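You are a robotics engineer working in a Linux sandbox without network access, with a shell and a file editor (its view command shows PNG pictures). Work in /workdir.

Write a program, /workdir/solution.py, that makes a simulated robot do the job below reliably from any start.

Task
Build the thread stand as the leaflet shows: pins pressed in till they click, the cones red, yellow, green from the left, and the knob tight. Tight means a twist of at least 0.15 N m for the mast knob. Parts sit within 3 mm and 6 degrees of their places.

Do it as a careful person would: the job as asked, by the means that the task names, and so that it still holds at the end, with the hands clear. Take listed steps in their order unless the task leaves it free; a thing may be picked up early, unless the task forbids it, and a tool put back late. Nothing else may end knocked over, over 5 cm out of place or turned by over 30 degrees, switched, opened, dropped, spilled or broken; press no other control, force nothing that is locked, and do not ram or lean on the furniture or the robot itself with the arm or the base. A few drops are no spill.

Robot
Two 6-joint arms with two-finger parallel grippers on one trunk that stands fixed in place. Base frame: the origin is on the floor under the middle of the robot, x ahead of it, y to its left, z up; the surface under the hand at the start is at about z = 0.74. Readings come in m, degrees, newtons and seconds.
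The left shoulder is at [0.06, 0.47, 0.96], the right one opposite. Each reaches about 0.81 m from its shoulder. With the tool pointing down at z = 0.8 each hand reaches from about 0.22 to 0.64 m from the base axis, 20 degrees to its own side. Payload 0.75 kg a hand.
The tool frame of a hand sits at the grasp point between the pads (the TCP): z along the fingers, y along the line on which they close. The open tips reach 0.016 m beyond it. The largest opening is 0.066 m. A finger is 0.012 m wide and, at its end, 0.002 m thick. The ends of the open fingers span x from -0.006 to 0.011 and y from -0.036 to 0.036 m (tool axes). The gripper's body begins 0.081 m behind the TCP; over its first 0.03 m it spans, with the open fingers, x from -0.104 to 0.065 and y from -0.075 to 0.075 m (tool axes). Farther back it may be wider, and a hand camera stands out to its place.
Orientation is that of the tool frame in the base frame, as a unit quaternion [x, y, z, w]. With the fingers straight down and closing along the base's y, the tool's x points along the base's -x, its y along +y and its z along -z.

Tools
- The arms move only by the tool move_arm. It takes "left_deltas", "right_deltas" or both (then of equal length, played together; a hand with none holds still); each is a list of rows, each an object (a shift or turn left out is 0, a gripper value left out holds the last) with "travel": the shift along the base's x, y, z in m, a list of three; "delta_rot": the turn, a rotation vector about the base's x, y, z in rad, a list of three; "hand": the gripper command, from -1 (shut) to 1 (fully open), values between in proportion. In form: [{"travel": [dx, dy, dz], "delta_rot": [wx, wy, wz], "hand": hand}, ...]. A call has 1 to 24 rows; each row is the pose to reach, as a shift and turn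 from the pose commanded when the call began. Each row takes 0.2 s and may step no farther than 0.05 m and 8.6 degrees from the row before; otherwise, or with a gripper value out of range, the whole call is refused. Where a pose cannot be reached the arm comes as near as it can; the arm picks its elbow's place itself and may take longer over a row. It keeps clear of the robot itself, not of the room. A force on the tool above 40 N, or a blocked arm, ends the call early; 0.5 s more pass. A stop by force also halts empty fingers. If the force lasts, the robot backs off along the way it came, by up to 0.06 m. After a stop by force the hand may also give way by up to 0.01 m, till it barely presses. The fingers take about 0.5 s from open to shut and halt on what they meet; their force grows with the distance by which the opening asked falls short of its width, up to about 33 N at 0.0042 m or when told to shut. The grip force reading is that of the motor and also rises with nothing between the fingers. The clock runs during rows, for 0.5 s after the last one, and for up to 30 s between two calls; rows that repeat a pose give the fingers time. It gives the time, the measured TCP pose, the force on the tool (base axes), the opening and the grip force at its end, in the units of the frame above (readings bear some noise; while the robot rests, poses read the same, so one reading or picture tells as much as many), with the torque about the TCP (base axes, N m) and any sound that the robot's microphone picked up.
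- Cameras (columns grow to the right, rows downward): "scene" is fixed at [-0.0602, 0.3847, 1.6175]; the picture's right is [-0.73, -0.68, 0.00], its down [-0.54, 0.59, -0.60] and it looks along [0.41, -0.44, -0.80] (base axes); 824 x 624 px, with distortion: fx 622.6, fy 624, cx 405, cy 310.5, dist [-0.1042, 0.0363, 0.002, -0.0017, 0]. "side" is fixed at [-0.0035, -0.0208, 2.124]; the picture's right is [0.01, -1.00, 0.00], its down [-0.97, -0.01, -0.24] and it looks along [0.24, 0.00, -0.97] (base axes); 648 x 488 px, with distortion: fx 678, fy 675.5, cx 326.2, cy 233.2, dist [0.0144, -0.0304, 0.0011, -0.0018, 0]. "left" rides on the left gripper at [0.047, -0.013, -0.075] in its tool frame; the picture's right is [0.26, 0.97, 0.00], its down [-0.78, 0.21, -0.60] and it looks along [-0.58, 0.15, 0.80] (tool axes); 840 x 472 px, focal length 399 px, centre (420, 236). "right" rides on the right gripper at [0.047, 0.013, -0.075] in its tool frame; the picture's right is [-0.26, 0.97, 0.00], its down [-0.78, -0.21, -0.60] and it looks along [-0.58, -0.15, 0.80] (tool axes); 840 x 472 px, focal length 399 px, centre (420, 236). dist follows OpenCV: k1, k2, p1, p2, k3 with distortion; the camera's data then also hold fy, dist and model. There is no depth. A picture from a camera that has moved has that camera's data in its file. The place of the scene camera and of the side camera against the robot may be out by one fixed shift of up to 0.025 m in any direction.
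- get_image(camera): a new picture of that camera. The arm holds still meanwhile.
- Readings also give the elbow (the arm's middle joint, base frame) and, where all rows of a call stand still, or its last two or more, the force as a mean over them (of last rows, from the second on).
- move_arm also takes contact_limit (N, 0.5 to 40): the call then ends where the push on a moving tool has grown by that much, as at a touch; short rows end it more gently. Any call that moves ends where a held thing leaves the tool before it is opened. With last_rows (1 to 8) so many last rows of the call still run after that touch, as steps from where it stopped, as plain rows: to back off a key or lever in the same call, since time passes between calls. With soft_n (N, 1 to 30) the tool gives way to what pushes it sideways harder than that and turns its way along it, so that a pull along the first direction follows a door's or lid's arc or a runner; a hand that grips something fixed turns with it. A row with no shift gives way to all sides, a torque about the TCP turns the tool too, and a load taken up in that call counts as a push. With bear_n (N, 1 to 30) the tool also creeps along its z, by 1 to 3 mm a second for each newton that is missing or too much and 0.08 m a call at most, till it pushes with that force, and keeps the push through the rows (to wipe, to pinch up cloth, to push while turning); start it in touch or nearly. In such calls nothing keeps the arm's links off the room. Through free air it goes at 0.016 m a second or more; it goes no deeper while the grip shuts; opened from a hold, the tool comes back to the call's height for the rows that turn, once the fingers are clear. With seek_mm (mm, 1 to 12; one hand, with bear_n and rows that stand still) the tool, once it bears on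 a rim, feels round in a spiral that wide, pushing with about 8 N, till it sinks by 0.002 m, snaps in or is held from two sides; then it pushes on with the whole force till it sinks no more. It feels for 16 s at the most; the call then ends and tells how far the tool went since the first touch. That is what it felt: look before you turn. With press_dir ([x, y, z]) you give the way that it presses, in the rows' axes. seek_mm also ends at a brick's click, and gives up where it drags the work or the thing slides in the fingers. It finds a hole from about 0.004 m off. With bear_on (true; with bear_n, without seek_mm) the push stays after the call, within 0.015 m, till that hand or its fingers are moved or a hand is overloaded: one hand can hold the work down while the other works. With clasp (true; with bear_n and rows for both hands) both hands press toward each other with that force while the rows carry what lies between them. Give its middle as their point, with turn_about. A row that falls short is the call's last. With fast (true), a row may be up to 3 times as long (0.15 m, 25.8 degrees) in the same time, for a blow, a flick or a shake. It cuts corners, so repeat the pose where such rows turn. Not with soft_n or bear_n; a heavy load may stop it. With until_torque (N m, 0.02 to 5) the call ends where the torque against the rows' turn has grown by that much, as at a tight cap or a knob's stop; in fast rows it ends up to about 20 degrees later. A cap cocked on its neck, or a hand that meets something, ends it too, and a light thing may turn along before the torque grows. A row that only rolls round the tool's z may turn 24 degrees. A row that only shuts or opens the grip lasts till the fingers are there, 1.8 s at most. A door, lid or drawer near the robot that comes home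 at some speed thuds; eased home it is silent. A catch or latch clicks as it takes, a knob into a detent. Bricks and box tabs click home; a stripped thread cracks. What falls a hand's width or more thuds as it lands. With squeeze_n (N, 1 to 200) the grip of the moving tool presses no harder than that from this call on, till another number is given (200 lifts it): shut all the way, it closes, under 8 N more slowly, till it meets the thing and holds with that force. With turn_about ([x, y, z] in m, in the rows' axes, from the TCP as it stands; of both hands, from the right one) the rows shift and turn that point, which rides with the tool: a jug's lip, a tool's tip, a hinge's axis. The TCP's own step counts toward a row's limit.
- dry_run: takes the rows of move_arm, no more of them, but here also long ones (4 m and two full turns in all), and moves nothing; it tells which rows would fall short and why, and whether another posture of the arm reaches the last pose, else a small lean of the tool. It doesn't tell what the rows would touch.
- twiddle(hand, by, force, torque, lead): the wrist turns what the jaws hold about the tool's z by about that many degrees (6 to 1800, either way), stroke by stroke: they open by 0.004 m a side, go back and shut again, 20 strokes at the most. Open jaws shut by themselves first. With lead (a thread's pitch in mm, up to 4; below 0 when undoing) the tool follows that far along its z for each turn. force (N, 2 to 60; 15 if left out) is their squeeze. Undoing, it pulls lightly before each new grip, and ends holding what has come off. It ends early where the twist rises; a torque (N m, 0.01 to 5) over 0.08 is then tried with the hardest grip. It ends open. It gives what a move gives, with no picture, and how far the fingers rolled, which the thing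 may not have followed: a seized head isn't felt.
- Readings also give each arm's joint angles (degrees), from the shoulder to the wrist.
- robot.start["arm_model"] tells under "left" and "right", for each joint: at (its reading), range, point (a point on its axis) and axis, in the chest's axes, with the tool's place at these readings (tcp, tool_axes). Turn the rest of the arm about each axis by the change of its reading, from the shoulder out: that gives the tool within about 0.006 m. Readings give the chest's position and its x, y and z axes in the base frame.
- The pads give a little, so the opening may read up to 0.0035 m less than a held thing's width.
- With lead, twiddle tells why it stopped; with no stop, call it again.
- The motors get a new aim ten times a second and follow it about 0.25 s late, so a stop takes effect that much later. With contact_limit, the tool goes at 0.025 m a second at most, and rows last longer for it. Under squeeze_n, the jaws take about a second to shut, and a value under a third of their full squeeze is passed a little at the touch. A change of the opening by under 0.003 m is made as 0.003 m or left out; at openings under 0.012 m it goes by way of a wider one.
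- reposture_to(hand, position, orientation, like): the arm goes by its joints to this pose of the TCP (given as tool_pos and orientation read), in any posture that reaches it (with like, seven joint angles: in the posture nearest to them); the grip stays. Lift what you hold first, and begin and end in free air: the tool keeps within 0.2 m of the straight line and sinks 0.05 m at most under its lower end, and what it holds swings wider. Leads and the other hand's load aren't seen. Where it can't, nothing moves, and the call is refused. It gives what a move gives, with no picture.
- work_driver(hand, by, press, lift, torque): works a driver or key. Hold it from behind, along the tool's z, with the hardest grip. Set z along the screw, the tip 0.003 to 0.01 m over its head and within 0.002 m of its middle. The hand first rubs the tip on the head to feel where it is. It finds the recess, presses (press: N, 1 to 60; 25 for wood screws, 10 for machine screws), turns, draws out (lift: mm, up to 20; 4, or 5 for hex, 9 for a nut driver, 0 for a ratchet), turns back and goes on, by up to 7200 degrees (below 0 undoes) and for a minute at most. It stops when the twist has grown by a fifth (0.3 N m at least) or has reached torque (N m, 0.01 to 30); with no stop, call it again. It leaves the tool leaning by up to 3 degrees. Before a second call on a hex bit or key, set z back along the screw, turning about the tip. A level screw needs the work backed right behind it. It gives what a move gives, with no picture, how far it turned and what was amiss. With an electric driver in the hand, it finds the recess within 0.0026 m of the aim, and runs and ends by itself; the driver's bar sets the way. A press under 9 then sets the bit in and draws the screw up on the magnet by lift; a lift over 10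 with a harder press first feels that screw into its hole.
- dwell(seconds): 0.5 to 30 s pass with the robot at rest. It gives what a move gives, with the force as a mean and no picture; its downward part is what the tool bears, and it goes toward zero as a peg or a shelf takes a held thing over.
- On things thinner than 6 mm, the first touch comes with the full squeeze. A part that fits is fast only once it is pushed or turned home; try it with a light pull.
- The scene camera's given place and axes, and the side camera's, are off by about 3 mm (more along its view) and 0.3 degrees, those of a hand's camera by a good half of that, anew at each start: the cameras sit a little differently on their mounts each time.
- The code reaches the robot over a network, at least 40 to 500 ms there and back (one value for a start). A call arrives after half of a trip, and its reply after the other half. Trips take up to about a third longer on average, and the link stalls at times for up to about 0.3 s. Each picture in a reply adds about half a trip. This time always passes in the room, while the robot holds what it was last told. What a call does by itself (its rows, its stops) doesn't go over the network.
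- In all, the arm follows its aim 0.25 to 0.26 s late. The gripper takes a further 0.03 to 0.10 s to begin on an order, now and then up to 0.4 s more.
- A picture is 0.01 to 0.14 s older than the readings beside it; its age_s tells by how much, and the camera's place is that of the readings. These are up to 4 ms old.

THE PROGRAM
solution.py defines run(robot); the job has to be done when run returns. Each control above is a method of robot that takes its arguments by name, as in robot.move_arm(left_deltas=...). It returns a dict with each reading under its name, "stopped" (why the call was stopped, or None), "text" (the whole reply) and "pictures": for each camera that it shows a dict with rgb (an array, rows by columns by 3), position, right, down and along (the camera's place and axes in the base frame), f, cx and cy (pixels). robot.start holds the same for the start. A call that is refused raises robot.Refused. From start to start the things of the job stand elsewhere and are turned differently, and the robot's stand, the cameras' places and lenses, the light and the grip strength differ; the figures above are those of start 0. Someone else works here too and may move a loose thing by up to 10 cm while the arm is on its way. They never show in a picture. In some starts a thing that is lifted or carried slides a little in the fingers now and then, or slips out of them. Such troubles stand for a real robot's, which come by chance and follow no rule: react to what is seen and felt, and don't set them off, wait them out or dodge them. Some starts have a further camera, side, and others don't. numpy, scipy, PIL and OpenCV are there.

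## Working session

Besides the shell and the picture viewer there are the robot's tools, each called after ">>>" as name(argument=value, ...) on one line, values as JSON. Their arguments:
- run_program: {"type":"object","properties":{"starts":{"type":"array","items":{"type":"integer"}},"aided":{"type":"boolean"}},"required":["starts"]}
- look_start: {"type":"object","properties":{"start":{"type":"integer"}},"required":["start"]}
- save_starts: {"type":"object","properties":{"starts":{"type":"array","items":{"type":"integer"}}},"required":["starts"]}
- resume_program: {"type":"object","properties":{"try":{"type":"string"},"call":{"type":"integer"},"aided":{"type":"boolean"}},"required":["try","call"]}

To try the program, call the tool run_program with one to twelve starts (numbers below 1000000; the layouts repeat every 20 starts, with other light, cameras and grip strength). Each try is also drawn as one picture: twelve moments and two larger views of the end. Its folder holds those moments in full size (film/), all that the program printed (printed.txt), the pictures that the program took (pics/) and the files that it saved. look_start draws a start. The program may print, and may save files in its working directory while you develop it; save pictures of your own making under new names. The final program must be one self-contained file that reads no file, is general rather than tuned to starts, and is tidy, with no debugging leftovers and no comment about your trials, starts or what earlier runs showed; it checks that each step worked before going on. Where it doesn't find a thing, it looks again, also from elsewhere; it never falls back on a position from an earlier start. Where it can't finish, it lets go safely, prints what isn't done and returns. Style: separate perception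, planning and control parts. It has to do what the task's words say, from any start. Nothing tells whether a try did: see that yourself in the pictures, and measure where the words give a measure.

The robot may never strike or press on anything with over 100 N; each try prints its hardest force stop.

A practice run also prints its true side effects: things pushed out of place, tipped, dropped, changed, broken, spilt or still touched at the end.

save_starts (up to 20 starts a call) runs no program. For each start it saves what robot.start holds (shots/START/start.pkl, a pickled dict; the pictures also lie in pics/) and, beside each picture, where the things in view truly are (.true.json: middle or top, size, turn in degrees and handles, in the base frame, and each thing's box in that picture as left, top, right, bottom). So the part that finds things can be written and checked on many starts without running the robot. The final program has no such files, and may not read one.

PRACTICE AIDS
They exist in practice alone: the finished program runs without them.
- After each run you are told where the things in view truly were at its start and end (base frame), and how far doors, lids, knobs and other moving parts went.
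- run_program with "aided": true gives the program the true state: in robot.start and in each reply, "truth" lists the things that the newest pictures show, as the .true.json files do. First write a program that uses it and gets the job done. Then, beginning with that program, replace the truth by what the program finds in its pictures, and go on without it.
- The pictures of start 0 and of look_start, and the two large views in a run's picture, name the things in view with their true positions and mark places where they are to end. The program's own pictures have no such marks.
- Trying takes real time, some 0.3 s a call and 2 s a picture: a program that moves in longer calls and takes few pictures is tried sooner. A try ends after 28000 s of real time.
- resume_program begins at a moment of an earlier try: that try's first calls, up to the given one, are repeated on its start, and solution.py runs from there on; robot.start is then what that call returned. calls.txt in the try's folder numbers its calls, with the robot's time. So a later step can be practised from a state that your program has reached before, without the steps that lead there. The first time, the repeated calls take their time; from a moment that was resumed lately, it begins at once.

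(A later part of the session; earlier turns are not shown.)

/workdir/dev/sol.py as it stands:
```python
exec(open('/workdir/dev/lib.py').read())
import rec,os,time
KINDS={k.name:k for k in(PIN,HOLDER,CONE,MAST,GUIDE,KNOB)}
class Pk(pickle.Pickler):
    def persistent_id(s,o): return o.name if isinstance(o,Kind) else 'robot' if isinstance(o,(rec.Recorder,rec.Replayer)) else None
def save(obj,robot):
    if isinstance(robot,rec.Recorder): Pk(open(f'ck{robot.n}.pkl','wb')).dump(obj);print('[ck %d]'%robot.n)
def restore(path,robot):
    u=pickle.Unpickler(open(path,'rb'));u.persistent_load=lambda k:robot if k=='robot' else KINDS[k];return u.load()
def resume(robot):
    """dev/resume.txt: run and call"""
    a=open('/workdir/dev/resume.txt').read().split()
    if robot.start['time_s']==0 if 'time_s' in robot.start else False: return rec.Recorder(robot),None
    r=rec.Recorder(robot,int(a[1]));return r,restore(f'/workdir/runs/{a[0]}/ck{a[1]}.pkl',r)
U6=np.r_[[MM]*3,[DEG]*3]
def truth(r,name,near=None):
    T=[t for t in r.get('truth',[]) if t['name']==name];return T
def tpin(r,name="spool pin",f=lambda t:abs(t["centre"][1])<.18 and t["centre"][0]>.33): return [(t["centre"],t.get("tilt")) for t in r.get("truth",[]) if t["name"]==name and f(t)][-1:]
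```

```bash
cd /workdir; wc -l src/*.py; ls dev; cat dev/faults.py; cat dev/exp.py; cat dev/lib.py
```

```text
   119 src/00_head.py
   307 src/10_kit.py
   421 src/20_perception.py
   143 src/30_calibration.py
   320 src/40_planning.py
   252 src/50_control.py
   250 src/70_job.py
   337 src/80_steps.py
   196 src/90_run.py
  2345 total
__pycache__
ba0.py
cal1.py
cal2.py
cone.py
cone2.py
cone3.py
ease.py
ed.py
err0.py
exp.py
exp_pins.py
faults.py
final.py
fine.py
fine2.py
fine3.py
fine4.py
fine5.py
fing0.py
fing1.py
fr0.py
hist.py
ikfit.py
kin0.py
knob.py
lg.py
lib.py
mksurv.py
mksurv2.py
mkviews.py
mode.txt
mont.py
moved.py
ov0.py
plat.py
play.py
reach.py
reach2.py
rec.py
resume.txt
rp1.py
rp2.py
shelf.py
sol.py
stair.py
stair2.py
stiff.py
sv.py
sv2.py
sv3.py
t1.py
t2.py
t3.py
t4.py
t5.py
t6.py
t7.py
top.py
trace.py
vis0.py
FAULTS={16:{2:(40,15),9:(40,0),10:(40,0),11:(70,60)},
18:{1:(0,0),4:(0,0),7:(0,0),9:(0,0),10:(0,0),11:(0,0)},19:{2:(10,5),5:(10,5),9:(10,5),10:(10,5)},
21:{0:(20,10),9:(20,10),10:(20,10),11:(30,30)},22:{1:(15,3),3:(40,80),9:(50,25)},23:{0:(15,3),8:(30,20),10:(50,30)}}
import sys;sys.path.insert(0,'/workdir/dev')
import sol
from sol import *
exec(open('/workdir/dev/faults.py').read())
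START=int(os.getcwd().split('start')[-1].split('_')[0]) if 'start' in os.getcwd() else -1
def inject():
    F=dict(FAULTS.get(START,{}));pick0=sol.pick
    def pick(work,t):
        pick0(work,t);f=F.pop(len(work.fitted),None)
        if f:
            h=t.hand;up,tilt=f;h.glide(shifted(h.tool,up*MM*Z))
            for sg in (1,-1,0):
                p=straight_path(h.arm,h.tool,swung(h.tool,carry(h.tool,PINCH),h.tool[:3,1]*sg*tilt*DEG))
                if p is not None: h.move(p);break
            h.set_fingers(FULL_OPENING);h.set_fingers(0);dbg('  FAULT',work.link.robot.n,work.link.sounds[-2:]);raise Stopped('injected drop')
    sol.pick=pick
def run(robot):
    inject()
    robot,w=resume(robot)
    if w is None: return sol.run(robot)
    w.link.reading={**w.link.reading,**robot.start}
    for p in w.parts: p.failures.clear()
    try: build(w)
    except Setback as e: print('END',e)
    stand_down(w)
import glob,pickle,sys
for _f in sorted(glob.glob('/workdir/src/*.py')): exec(compile(open(_f).read(),_f,'exec'))
np.set_printoptions(precision=2,suppress=True,linewidth=200)
def draw(view,items,scale=1,mask=True):
    """items: (edges or points, pose, colour)"""
    im=np.uint8(view.rgb[:,:,::-1]).copy()
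    if mask:
        cs,_=cv2.findContours(view.hidden,cv2.RETR_LIST,cv2.CHAIN_APPROX_NONE);cv2.drawContours(im,cs,-1,(0,255,255),1)
    if scale!=1: im=cv2.resize(im,None,fx=scale,fy=scale,interpolation=cv2.INTER_CUBIC)
    for e,t,c in items:
        if len(e)==0: continue
        for u in view.project(carry(t,np.asarray(e)[:,:3])):
            if np.abs(u).max()<5000: cv2.circle(im,tuple(np.int32(np.rint((u+.5)*scale-.5))),1,c,-1)
    return im
def tile(ims,cols,out='/tmp/m.png'):
    H=max(i.shape[0] for i in ims);W=max(i.shape[1] for i in ims)
    ims=[cv2.copyMakeBorder(i,0,H-i.shape[0],0,W-i.shape[1],0) for i in ims]
    while len(ims)%cols: ims.append(np.zeros_like(ims[0]))
    cv2.imwrite(out,np.vstack([np.hstack(ims[i:i+cols]) for i in range(0,len(ims),cols)]))
def up(im): return cv2.rotate(im,cv2.ROTATE_180)
def cviews(run):
    V,T=pickle.load(open('/workdir/'+run+'/cv.pkl','rb'));out=[]
    for n,d in V:
        v=View.__new__(View);v.__dict__=d;v.rgb=np.float32(v.rgb);v.channels={"colour":v.rgb};v.screens=[];v.name=n;out.append(v)
    D={(t['name'],tuple(t['centre'])):t for tt in T if tt for t in tt}
    b=np.array([k[1] for k in D if k[0]=='stand base'][0]);b[2]=.749
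    return out,[(k[0],np.array(k[1])-b,t) for k,t in D.items()]
def rect(v,origin,ex,ey,xr,yr,s=6,grid=10):
    """plane picture; xr,yr in mm; ey points up"""
    xs=np.arange(xr[0],xr[1],1/s);ys=np.arange(yr[1],yr[0],-1/s);a,b=np.meshgrid(xs,ys)
    P=origin+(a[...,None]*ex+b[...,None]*ey)*MM;u=np.float32(v.project(P))
    im=np.uint8(np.clip(cv2.remap(v.rgb,u[...,0],u[...,1],cv2.INTER_CUBIC),0,255))[:,:,::-1].copy()
    if grid:
        for x in range(int(np.ceil(xr[0]/grid))*grid,xr[1],grid):
            for y in range(int(np.ceil(yr[0]/grid))*grid,yr[1],grid):
                cv2.circle(im,(int((x-xr[0])*s),int((yr[1]-y)*s)),2 if x and y else 3,(255,0,0) if x and y else (255,0,255),-1)
    return im
_shown=[0]
def show(views,kind,t):
    """saves crops of the views with the fitted outline"""
    ims=[]
    for v in views:
        e=part_shape(kind)(carry(inverse(t),v.eye))[0].edges
        if not len(e): continue
        u=v.project(carry(t,e[:,:3]));s=v.sees(carry(t,e[:,:3]))
        im=draw(v,[(e[s],t,(0,0,255)),(e[~s],t,(255,128,0))],2,False)
        lo=np.clip(2*u.min(0)-70,0,2*v.size-80).astype(int);hi=np.clip(2*u.max(0)+70,lo+80,2*v.size).astype(int)
        c=up(im[lo[1]:hi[1],lo[0]:hi[0]]);k=min(400/c.shape[0],500/c.shape[1]);ims.append(cv2.resize(c,None,fx=k,fy=k,interpolation=cv2.INTER_AREA))
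    if ims and 'runs' in os.getcwd(): _shown[0]+=1;tile(ims,len(ims),'s%03d.jpg'%_shown[0]);return 's%03d'%_shown[0]
import os
def dbg(*a):
    if 'runs' in os.getcwd():
        with open('dbg.txt','a') as f: print(*a,file=f)
    else: print(*a)
TRUE_NAMES={'pin':'spool pin','holder':'cone holder','cone':'serger cone','mast':'square mast','thread guide':'thread guide','knob':'mast knob'}
def tload(h,kind=None):
    kind=kind or (h.load and h.load.kind)
    r=h.link.reading;T=[t for t in r.get('truth',[]) if kind and t['name']==TRUE_NAMES[kind.name]]
    if not T: return ''
    t=min(T,key=lambda t:norm(np.array(t['centre'])-r[h.name+'_tool_pos']));return (t['centre'],t.get('tilt'),t.get('yaw'))
def checkpoint(w):
    import sol
    if 'runs' in os.getcwd() and hasattr(w.link.robot,'n'): sol.Pk(open(f'ck{w.link.robot.n}.pkl','wb')).dump(w)
def dump_survey(w,views):
    import sol,copy
    d=os.environ.get('SURVEY_DIR') or ('.' if 'runs' in os.getcwd() else None)
    if d is None or not hasattr(w.link.robot,'n'): return
    V=[]
    for v in views:
        u=copy.copy(v);u.rgb=cv2.imencode('.png',np.uint8(v.rgb))[1];u.channels={};u.screens=[];V.append(u)
    r=w.link.reading;w.link.reading={k:x for k,x in r.items() if k!='pictures'}
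    sol.Pk(open(f'{d}/rc{w.link.robot.n}.pkl','wb')).dump((w,V));w.link.reading=r
```

```bash
cd /workdir; cat src/00_head.py src/10_kit.py
```

```text
"""Builds the thread stand: pins, holders, cones, mast, thread guide and knob.

The file runs from the bottom layer up: geometry, the kit's shapes, perception, arm
calibration, planning, control, and the job itself. Lengths are in metres. Places are in the
stand frame: origin on the board under the middle of the base plate, x toward the mast socket,
y to the left, z up.
"""
from collections import Counter, namedtuple
from functools import lru_cache
from itertools import islice, product, takewhile

import cv2
import numpy as np
from scipy.linalg import block_diag
from scipy.spatial.transform import Rotation

MM = 0.001
DEG = np.pi / 180
X, Y, Z = np.eye(3)
TWIST_UNITS = np.repeat([MM, DEG], 3)


class Setback(Exception):
    """A step did not work out; the message says what was seen or felt."""


class Stopped(Setback):
    """The robot ended a move early."""


# ==================================================================================================
# Geometry
# ==================================================================================================

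def unit(v):
    v = np.asarray(v, float)
    return v / np.maximum(np.linalg.norm(v, axis=-1, keepdims=True), 1e-12)


def norm(v):
    return float(np.linalg.norm(v))


def skew(v):
    return np.array([[0, -v[2], v[1]], [v[2], 0, -v[0]], [-v[1], v[0], 0]])


def turn(w):
    """The rotation matrix of a rotation vector."""
    angle = norm(w)
    if angle < 1e-12:
        return np.eye(3)
    k = skew(w) / angle
    return np.eye(3) + np.sin(angle) * k + (1 - np.cos(angle)) * k @ k


def rotvec(rotation):
    return Rotation.from_matrix(rotation).as_rotvec()


def pose(place=(0, 0, 0), rotation=None):
    t = np.eye(4)
    t[:3, 3] = place
    if rotation is not None:
        t[:3, :3] = rotation
    return t


def inverse(t):
    return pose(-t[:3, :3].T @ t[:3, 3], t[:3, :3].T)


def carry(t, points):
    return np.asarray(points) @ t[:3, :3].T + t[:3, 3]


def shifted(t, shift):
    return pose(t[:3, 3] + shift, t[:3, :3])


def swung(t, centre, w):
    """The pose t turned by the rotation vector w about a point."""
    r = turn(w)
    return pose(centre + r @ (t[:3, 3] - centre), r @ t[:3, :3])


def nudged(t, twist):
    """The pose t shifted by twist[:3] and turned about its own origin by twist[3:]."""
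    return pose(t[:3, 3] + twist[:3], turn(twist[3:]) @ t[:3, :3])


def gap(to, origin):
    """The twist that nudges one pose onto another."""
    return np.r_[to[:3, 3] - origin[:3, 3], rotvec(to[:3, :3] @ origin[:3, :3].T)]


def lever(arm):
    """Maps a twist about one point to the same motion about a point that lies `arm` from it."""
    m = np.eye(6)
    m[:3, 3:] = -skew(arm)
    return m


def spread(shift, angle):
    """A twist covariance from standard deviations in millimetres and degrees."""
    return np.diag(np.r_[np.broadcast_to(shift, 3) * MM, np.broadcast_to(angle, 3) * DEG] ** 2)


def heading(t):
    return np.arctan2(t[1, 0], t[0, 0])


def lean(t):
    """The angle between a pose's z axis and the vertical."""
    return np.arccos(np.clip(t[2, 2], -1, 1))


def wrapped(angle, period=2 * np.pi):
    return (angle + period / 2) % period - period / 2


# ==================================================================================================
# The shapes of the kit and of the grippers
# ==================================================================================================

BOARD_HEIGHT = 0.749                      # of the board's top over the floor
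TABLE_TOP = -9 * MM
BOARD_MIDDLE = np.array([8.2, 0, -0.6]) * MM
BOARD_HALF = np.array([165, 400]) * MM
PLATE_HALF = np.array([64, 135]) * MM
PLATE_TOP = 15.6 * MM
HOLES = [np.array([-20 * MM, y * MM, PLATE_TOP]) for y in (85, 0, -85)]       # from the left
HOLE_RADIUS = 4.15 * MM
RACK_HOLES = [np.array([-102, y, 3.3]) * MM for y in (-200, -260, -320)]      # their floors
SOCKET = np.array([43, 0, 45.7]) * MM
SOCKET_OUTER, SOCKET_INNER = 12.45 * MM, 9 * MM                               # half widths

# One finger in the tool frame, with y counted outward from the face that grips.
FINGER_EDGES = np.array([[[-1.43, -0.05, 16.25], [-14.54, 3.58, -20]],
                         [[-1.43, -0.05, 16.25], [8.5, -0.02, 16.27]],
                         [[8.8, 5.03, 12.3], [14.54, 16.08, -15]]]) * MM
FINGER_HULLS = [np.array([[-1.5, 0, 16.3], [8.5, 0, 16.3], [8.5, 3, 16.3], [-31, 8, -66],
                          [-31, 45, -66], [21, 29, -47], [21, 5, -47]]) * MM,
                np.array([[28, 5, -44], [32, 6, -50], [29, 24, -45], [33, 25, -51], [20, 7, -59],
                          [20, 27, -59], [0, 9, -68], [0, 30, -68], [18, 5, -42],
                          [20, 27, -44]]) * MM]
TIP = np.array([3.5, 0, 16.25]) * MM      # between the ends of the fingers
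FULL_OPENING = 66 * MM


GRIPPER_BOXES = np.array([[[-104, -75, -111], [65, 75, -81]], [[-104, -45, -150], [45, 45, -111]],
                          [[-45, -45, -240], [45, 45, -150]]]) * MM

# A box, or a cylinder about its z axis, by the pose of its middle and its half sizes.
Solid = namedtuple("Solid", "pose half is_round")


def box(low, high, frame=np.eye(4)):
    low, high = np.asarray(low, float), np.asarray(high, float)
    return Solid(frame @ pose((low + high) / 2), (high - low) / 2, False)


def cylinder(radius, bottom, top):
    return Solid(pose(Z * (bottom + top) / 2), np.array([radius, radius, (top - bottom) / 2]), True)


def surface_points(solid, step):
    """Points all over a solid's surface."""
    axes = [np.linspace(-half, half, int(np.ceil(2 * half / step)) + 1) for half in solid.half]
    if solid.is_round:
        points = np.vstack([ring(z * Z, solid.half[0], 12)[:, :3] for z in axes[2]])
    else:
        points = np.stack(np.meshgrid(*axes), -1).reshape(-1, 3)
        points = points[np.isclose(np.abs(points), solid.half).any(1)]
    return carry(solid.pose, points)


def finger_points(points, sign, opening):
    return points * [1, sign, 1] + sign * opening / 2 * Y


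@lru_cache(64)
def gripper_points(opening):
    """Points all over a gripper, in its tool frame."""
    parts = np.linspace(0, 1, 9)[:, None, None]
    hull = FINGER_HULLS[0]
    finger = np.vstack([((1 - parts) * hull[[0, 1, 2, 2, 0]] + parts * hull[[3, 6, 4, 5, 4]]).reshape(-1, 3),
                        FINGER_HULLS[1]])
    return np.vstack([finger_points(finger, sign, opening) for sign in (1, -1)]
                     + [surface_points(box(*corners), step * MM)
                        for corners, step in zip(GRIPPER_BOXES, (16, 30, 30))])


def gripper_solids(tool, opening):
    fingers = [box([-33 * MM, -opening / 2 - 45 * MM, -81 * MM], [33 * MM, opening / 2 + 45 * MM, -15 * MM], tool),
               box([-14 * MM, -opening / 2 - 16 * MM, -15 * MM], [15 * MM, opening / 2 + 16 * MM, TIP[2]], tool)]
    return fingers + [box(*corners, tool) for corners in GRIPPER_BOXES]


# The low things that parts rest on, and on which the fingers may close in: the table, the board,
# the plate and the blocks around it, the rack for the pins and the two rails.
RESTS = [box(*np.array(corners) * MM) for corners in (
    [(-400, -900, -200), (600, 900, -9)], [(-157, -400, -100), (173, 400, 0)], [(-64, -135, 0), (64, 135, 15.6)],
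    [(-71, -134, 0), (71, -109, 10)], [(-71, 109, 0), (71, 134, 10)], [(-63, -143, 0), (63, 143, 10)],
    [(-121, -351, 0), (-83, -169, 14)], [(36, -206, 0), (149, -196, 10)], [(36, -336, 0), (149, -326, 10)])]
BOARD = RESTS[1]
# Besides these, the arms keep off the socket and out of the space behind the board, where the
# leaflet leans, and of that beside it.
LEAFLET = box([0, -0.23, 0], [0.2, 0.23, 0.34], pose([0.178, 0, TABLE_TOP], turn(Y * 25 * DEG)))
FIXTURES = RESTS + [box(SOCKET * X - SOCKET_OUTER * (X + Y), SOCKET + SOCKET_OUTER * (X + Y)), LEAFLET,
                    box([-0.3, 0.425, 0], [0.4, 0.9, 0.13])]
# In the robot's base frame: its own platform, and the space outside its shoulders.
SURROUNDINGS = [box([-0.4, -0.7, 0], [0.196, 0.7, 0.835]),
                box([-0.4, 0.6, 0], [1, 0.9, 2]), box([-0.4, -0.9, 0], [1, -0.6, 2])]


def camera_mount(side):
    """The nominal pose of a hand's camera in its tool frame; side is 1 for left, -1 for right."""
    along = unit([-0.5762, 0.1533 * side, 0.8028])
    right = unit([0.2565 * side, 0.9665, 0])
    right = unit(right - along * (right @ along))
    return pose([0.047, -0.01254 * side, -0.0751], np.c_[right, np.cross(along, right), along])


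# An edge is sampled as rows of (point, tangent, direction that leads off the surface).
def line(a, b, outward, count):
    a, b = np.asarray(a, float), np.asarray(b, float)
    along = 0.04 + 0.92 * (np.arange(count) + 0.5) / count
    return np.hstack([a + np.outer(along, b - a), np.tile(unit(b - a), (count, 1)),
                      np.tile(outward, (count, 1))])


def ring(centre, radius, count, start=0.0, end=2 * np.pi):
    angle = start + (np.arange(count) + 0.5) * (end - start) / count
    out = np.c_[np.cos(angle), np.sin(angle), np.zeros(count)]
    return np.hstack([centre + radius * out, np.cross(Z, out), out])


def rectangle(centre, half, step):
    """The four sides of a level rectangle."""
    hx, hy = np.broadcast_to(half, 2)
    return [line(centre + s * a - b, centre + s * a + b, unit(s * a), max(3, int(2 * norm(b) / step)))
            for a, b in ((hx * X, hy * Y), (hy * Y, hx * X)) for s in (1, -1)]


def facing(edge, eye):
    """The cosine between the wall under a sampled edge and the line of sight to it."""
    return (unit(eye - edge[:, :3]) * edge[:, 6:]).sum(1)


def prism_edges(foot, top, eye, step):
    """The edges in sight of a convex body between two level polygons, given counter-clockwise."""
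    walls = unit(np.cross(np.roll(foot, -1, 0) - foot, top - foot))
    edges = [np.empty((0, 9))]
    for i, wall in enumerate(walls):
        after = (i + 1) % len(foot)
        for a, b, other in ((top[i], top[after], Z), (foot[i], foot[after], -Z), (foot[i], top[i], walls[i - 1])):
            sights = np.array([wall, other]) @ unit(eye - (a + b) / 2)
            if sights.prod() < 0 or (sights.min() > 0.12 and wall @ other < 0.5):
                edges.append(line(a, b, unit(wall + other), max(2, int(norm(b - a) / step))))
    return np.vstack(edges)


def polygon(width, corners, height):
    """The corners of a regular polygon of a width across its flats, with a flat toward x."""
    return ring(height * Z, width / 2 / np.cos(np.pi / corners), corners)[:, :3]


def box_edges(solid, eye, step):
    foot, top = (carry(solid.pose, solid.half * [[1, 1, z], [-1, 1, z], [-1, -1, z], [1, -1, z]]) for z in (-1, 1))
    return prism_edges(foot, top, eye, step)


def flanks(bottom, top, eye, count):
    """The two straight outlines of a frustum, whose ends are given as (radius, height)."""
    (r0, z0), (r1, z1) = np.array([bottom, top]) * MM
    at_eye = r0 + (r1 - r0) * (eye[2] - z0) / (z1 - z0)
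    half = np.arccos(np.clip(at_eye / max(norm(eye[:2]), 1e-6), -1, 1))
    ways = [turn(Z * (np.arctan2(eye[1], eye[0]) + sign * half)) @ X for sign in (1, -1)]
    edges = np.vstack([line(r0 * way + z0 * Z, r1 * way + z1 * Z, way, count) for way in ways])
    return edges if 0.1 < half < np.pi - 0.1 else edges[:0]


def rim(radius, height, face, eye, count):
    """What is in sight of the rim of a round end that faces up (1) or down (-1)."""
    edge = ring(height * MM * Z, radius * MM, count)
    return edge if face * unit(eye - height * MM * Z)[2] > 0.15 else edge[facing(edge, eye) > 0.1]


def mouth(edge, eye, face=1):
    """The edge of a hole in a part's top (1) or foot (-1), if that is in sight."""
    return edge if face * unit(eye - edge[0, :3])[2] > 0.3 else edge[:0]


# ---- the parts: each has its origin in the middle of its foot, and z up as it is fitted -----------

PIN_LENGTH, PEG_LENGTH = 87 * MM, 10.3 * MM
HOLDER_HEIGHT, CONE_HEIGHT, KNOB_HEIGHT, GUIDE_HEIGHT = 30 * MM, 105 * MM, 16 * MM, 8.6 * MM
MAST_SHOULDER, MAST_STUB, MAST_LENGTH = 184.5 * MM, 192.5 * MM, 206 * MM
EYES = [np.array([-63, y, 0]) * MM for y in (85, 0, -85)]
GUIDE_BAR = box([-12 * MM, -100 * MM, 0], [12 * MM, 100 * MM, GUIDE_HEIGHT])
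GUIDE_ARMS = [box(eye + [8 * MM, -3 * MM, 0], [-12 * MM, eye[1] + 3 * MM, GUIDE_HEIGHT]) for eye in EYES]
GUIDE_RINGS = [Solid(pose(eye + GUIDE_HEIGHT / 2 * Z), np.array([8 * MM, 8 * MM, GUIDE_HEIGHT / 2]), True)
               for eye in EYES]
MAST_BOXES = [box([-7 * MM, -7 * MM, 0], [7 * MM, 7 * MM, MAST_SHOULDER]),
              box([-4.7 * MM, -4.7 * MM, MAST_SHOULDER], [4.7 * MM, 4.7 * MM, MAST_STUB])]


def pin_edges(eye):
    return [rim(3.8, 87, 1, eye, 16), flanks((6, 80), (3.8, 87), eye, 3), flanks((6, 12), (6, 80), eye, 16),
            rim(6, 10.3, -1, eye, 10), flanks((3.8, 2), (3.8, 9), eye, 3), rim(3, 0, -1, eye, 8)]


def holder_edges(eye):
    bore = polygon(12.4 * MM, 8, HOLDER_HEIGHT)
    bore = np.vstack([line(a, b, unit((a + b) * [1, 1, 0]), 2) for a, b in zip(bore, np.roll(bore, 1, 0))])
    return [prism_edges(polygon(36.3 * MM, 8, 0), polygon(29.7 * MM, 8, HOLDER_HEIGHT), eye, 3.5 * MM), mouth(bore, eye)]


def cone_edges(eye):
    return [flanks((28.1, 13), (20.65, 91), eye, 20), rim(12.65, 105, 1, eye, 20), rim(12.65, 97.3, -1, eye, 14),
            rim(24.6, 0, -1, eye, 14), mouth(ring(CONE_HEIGHT * Z, 9.7 * MM, 20), eye)]


def mast_edges(eye):
    return [box_edges(MAST_BOXES[0], eye, 4.5 * MM), box_edges(MAST_BOXES[1], eye, 2 * MM),
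            flanks((2.4, 194), (2.4, 205), eye, 8)]


def guide_edges(eye):
    top = GUIDE_HEIGHT * Z
    edges = [box_edges(GUIDE_BAR, eye, 6 * MM), mouth(np.vstack(rectangle(top, 5.05 * MM, 2.5 * MM)), eye)]
    for arm, centre in zip(GUIDE_ARMS, EYES):
        lengthwise = box_edges(arm, eye, 7 * MM)
        edges += [lengthwise[np.abs(lengthwise[:, 3]) > 0.9],
                  ring(centre + top, 8 * MM, 10, 0.6, 2 * np.pi - 0.6), mouth(ring(centre + top, 3.5 * MM, 8), eye)]
    return edges


def knob_edges(eye):
    return [rim(14.4, 16, 1, eye, 36), flanks((14.8, 5.5), (14.8, 15.5), eye, 3), rim(14.4, 5, -1, eye, 24),
            flanks((8, 0.5), (8, 4.5), eye, 2), rim(8, 0, -1, eye, 12),
            mouth(ring(KNOB_HEIGHT * Z, 2.9 * MM, 8), eye), mouth(ring(0 * Z, 2.9 * MM, 8), eye, -1)]


# `repeat` is the turn about z after which a part looks the same (0 if it is round).
Kind = namedtuple("Kind", "name solids edges repeat")

PIN = Kind("pin", [cylinder(4 * MM, 0, PIN_LENGTH), cylinder(6 * MM, PEG_LENGTH, 83 * MM)], pin_edges, 0)
HOLDER = Kind("holder", [cylinder(19 * MM, 0, 15 * MM), cylinder(16.5 * MM, 0, HOLDER_HEIGHT)], holder_edges, np.pi / 4)
CONE = Kind("cone", [cylinder(r * MM, 0, z * MM) for r, z in ((28, 35), (25.5, 58), (23, 80), (21, 96), (13, 105))],
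            cone_edges, 0)
MAST = Kind("mast", MAST_BOXES + [cylinder(2.5 * MM, MAST_STUB, MAST_LENGTH)], mast_edges, np.pi / 2)
GUIDE = Kind("thread guide", [GUIDE_BAR] + GUIDE_ARMS + GUIDE_RINGS, guide_edges, 2 * np.pi)
KNOB = Kind("knob", [cylinder(15 * MM, 5 * MM, KNOB_HEIGHT), cylinder(8 * MM, 0, KNOB_HEIGHT)], knob_edges, 0)

# A way for a part to rest: its pose but for place and heading, the level cuts through it by which
# it is spotted, as (height in mm, colour, whether the colour ends there), and the cost of setting
# it down so. The first of a part's stances is that in which it is laid out.
Stance = namedtuple("Stance", "pose cuts cost")


def stances(kind, colour):
    def stance(tilt, along, height, cuts, cost=np.inf):
        """Tilted by some degrees, with the point so many millimetres along its axis at a height."""
        return Stance(pose(height * MM * Z, turn(Y * tilt * DEG)) @ pose(-along * MM * Z),
                      [cut if isinstance(cut, tuple) else (cut, colour, True) for cut in cuts], cost)

    thread = [(height, colour, False) for height in (14, 50, 88)]
    return {"pin": [stance(0, 0, 3.3, [90]), stance(90, 43, 6, [7], 2.5), stance(90, 43, 24, [25]),
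                    stance(0, 0, 0, [86])],
            "holder": [stance(0, 0, 0, [29.5], 0.6), stance(96.3, 15, 16.4, [20], 2.5), stance(180, 0, 30, [29.5])],
            "cone": [stance(0, 0, 0, thread + [(104.5, "black", True)], 0.6), stance(95.5, 52, 24.3, [30], 4)],
            "mast": [stance(90, 103, 17, [23.5, 19]), stance(90, 103, 7, [13.5, 9], 2.5)],
            "thread guide": [stance(0, 0, 10, [18]), stance(0, 0, 0, [8], 0.6)],
            "knob": [stance(0, 0, 0, [15.5], 0.6), stance(180, 0, 16, [10.5]), stance(90, 10.5, 14.8, [18], 2.5)],
            }[kind.name]


def is_oblong(kind, t):
    """Whether a part at some pose has a heading that matters."""
    return kind is GUIDE or 0.5 < lean(t) < np.pi - 0.5


def ground(points):
    """The height of the broad flat top, of the plate, the board or the table, under some points."""
    on_plate = (np.abs(points[..., :2]) < PLATE_HALF).all(-1)
    on_board = (np.abs(points[..., :2] - BOARD_MIDDLE[:2]) < BOARD_HALF).all(-1)
    return np.select([on_plate, on_board], [PLATE_TOP, 0], TABLE_TOP)


def is_low(solid):
    return any(solid is rest for rest in RESTS)


def placed(solids, t):
    return [solid._replace(pose=t @ solid.pose) for solid in solids]


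def distances(points, solids):
    """The distance from each point to the nearest solid; below zero inside it."""
    least = np.ones(len(points))
    for solid in solids:
        local = np.abs(carry(inverse(solid.pose), points))
        if solid.is_round:
            local[:, 0], local[:, 1] = np.hypot(local[:, 0], local[:, 1]), 0
        over = local - solid.half
        least = np.minimum(least, np.linalg.norm(np.maximum(over, 0), axis=1) + np.minimum(over.max(1), 0))
    return least


def blocked(eye, points, solids, swell=0.0):
    """Which points lie behind or inside a solid, as seen from a place."""
    hit = np.zeros(len(points), bool)
    for solid in solids:
        local, half = inverse(solid.pose), solid.half + swell
        start = carry(local, eye)
        run = carry(local, points) - start + 1e-12
        bounds = np.sort([(-half - start) / run, (half - start) / run], axis=0)
        if solid.is_round:
            flat = (run[:, :2] ** 2).sum(1)
            nearest = -(run[:, :2] @ start[:2]) / flat
            chord = np.sqrt(np.maximum(nearest ** 2 - (start[:2] @ start[:2] - half[0] ** 2) / flat, 0))
            bounds[:, :, :2] = np.array([nearest - chord, nearest + chord])[..., None]
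        hit |= np.maximum(bounds[0].max(1), 0) < np.minimum(bounds[1].min(1), 1)
    return hit
```

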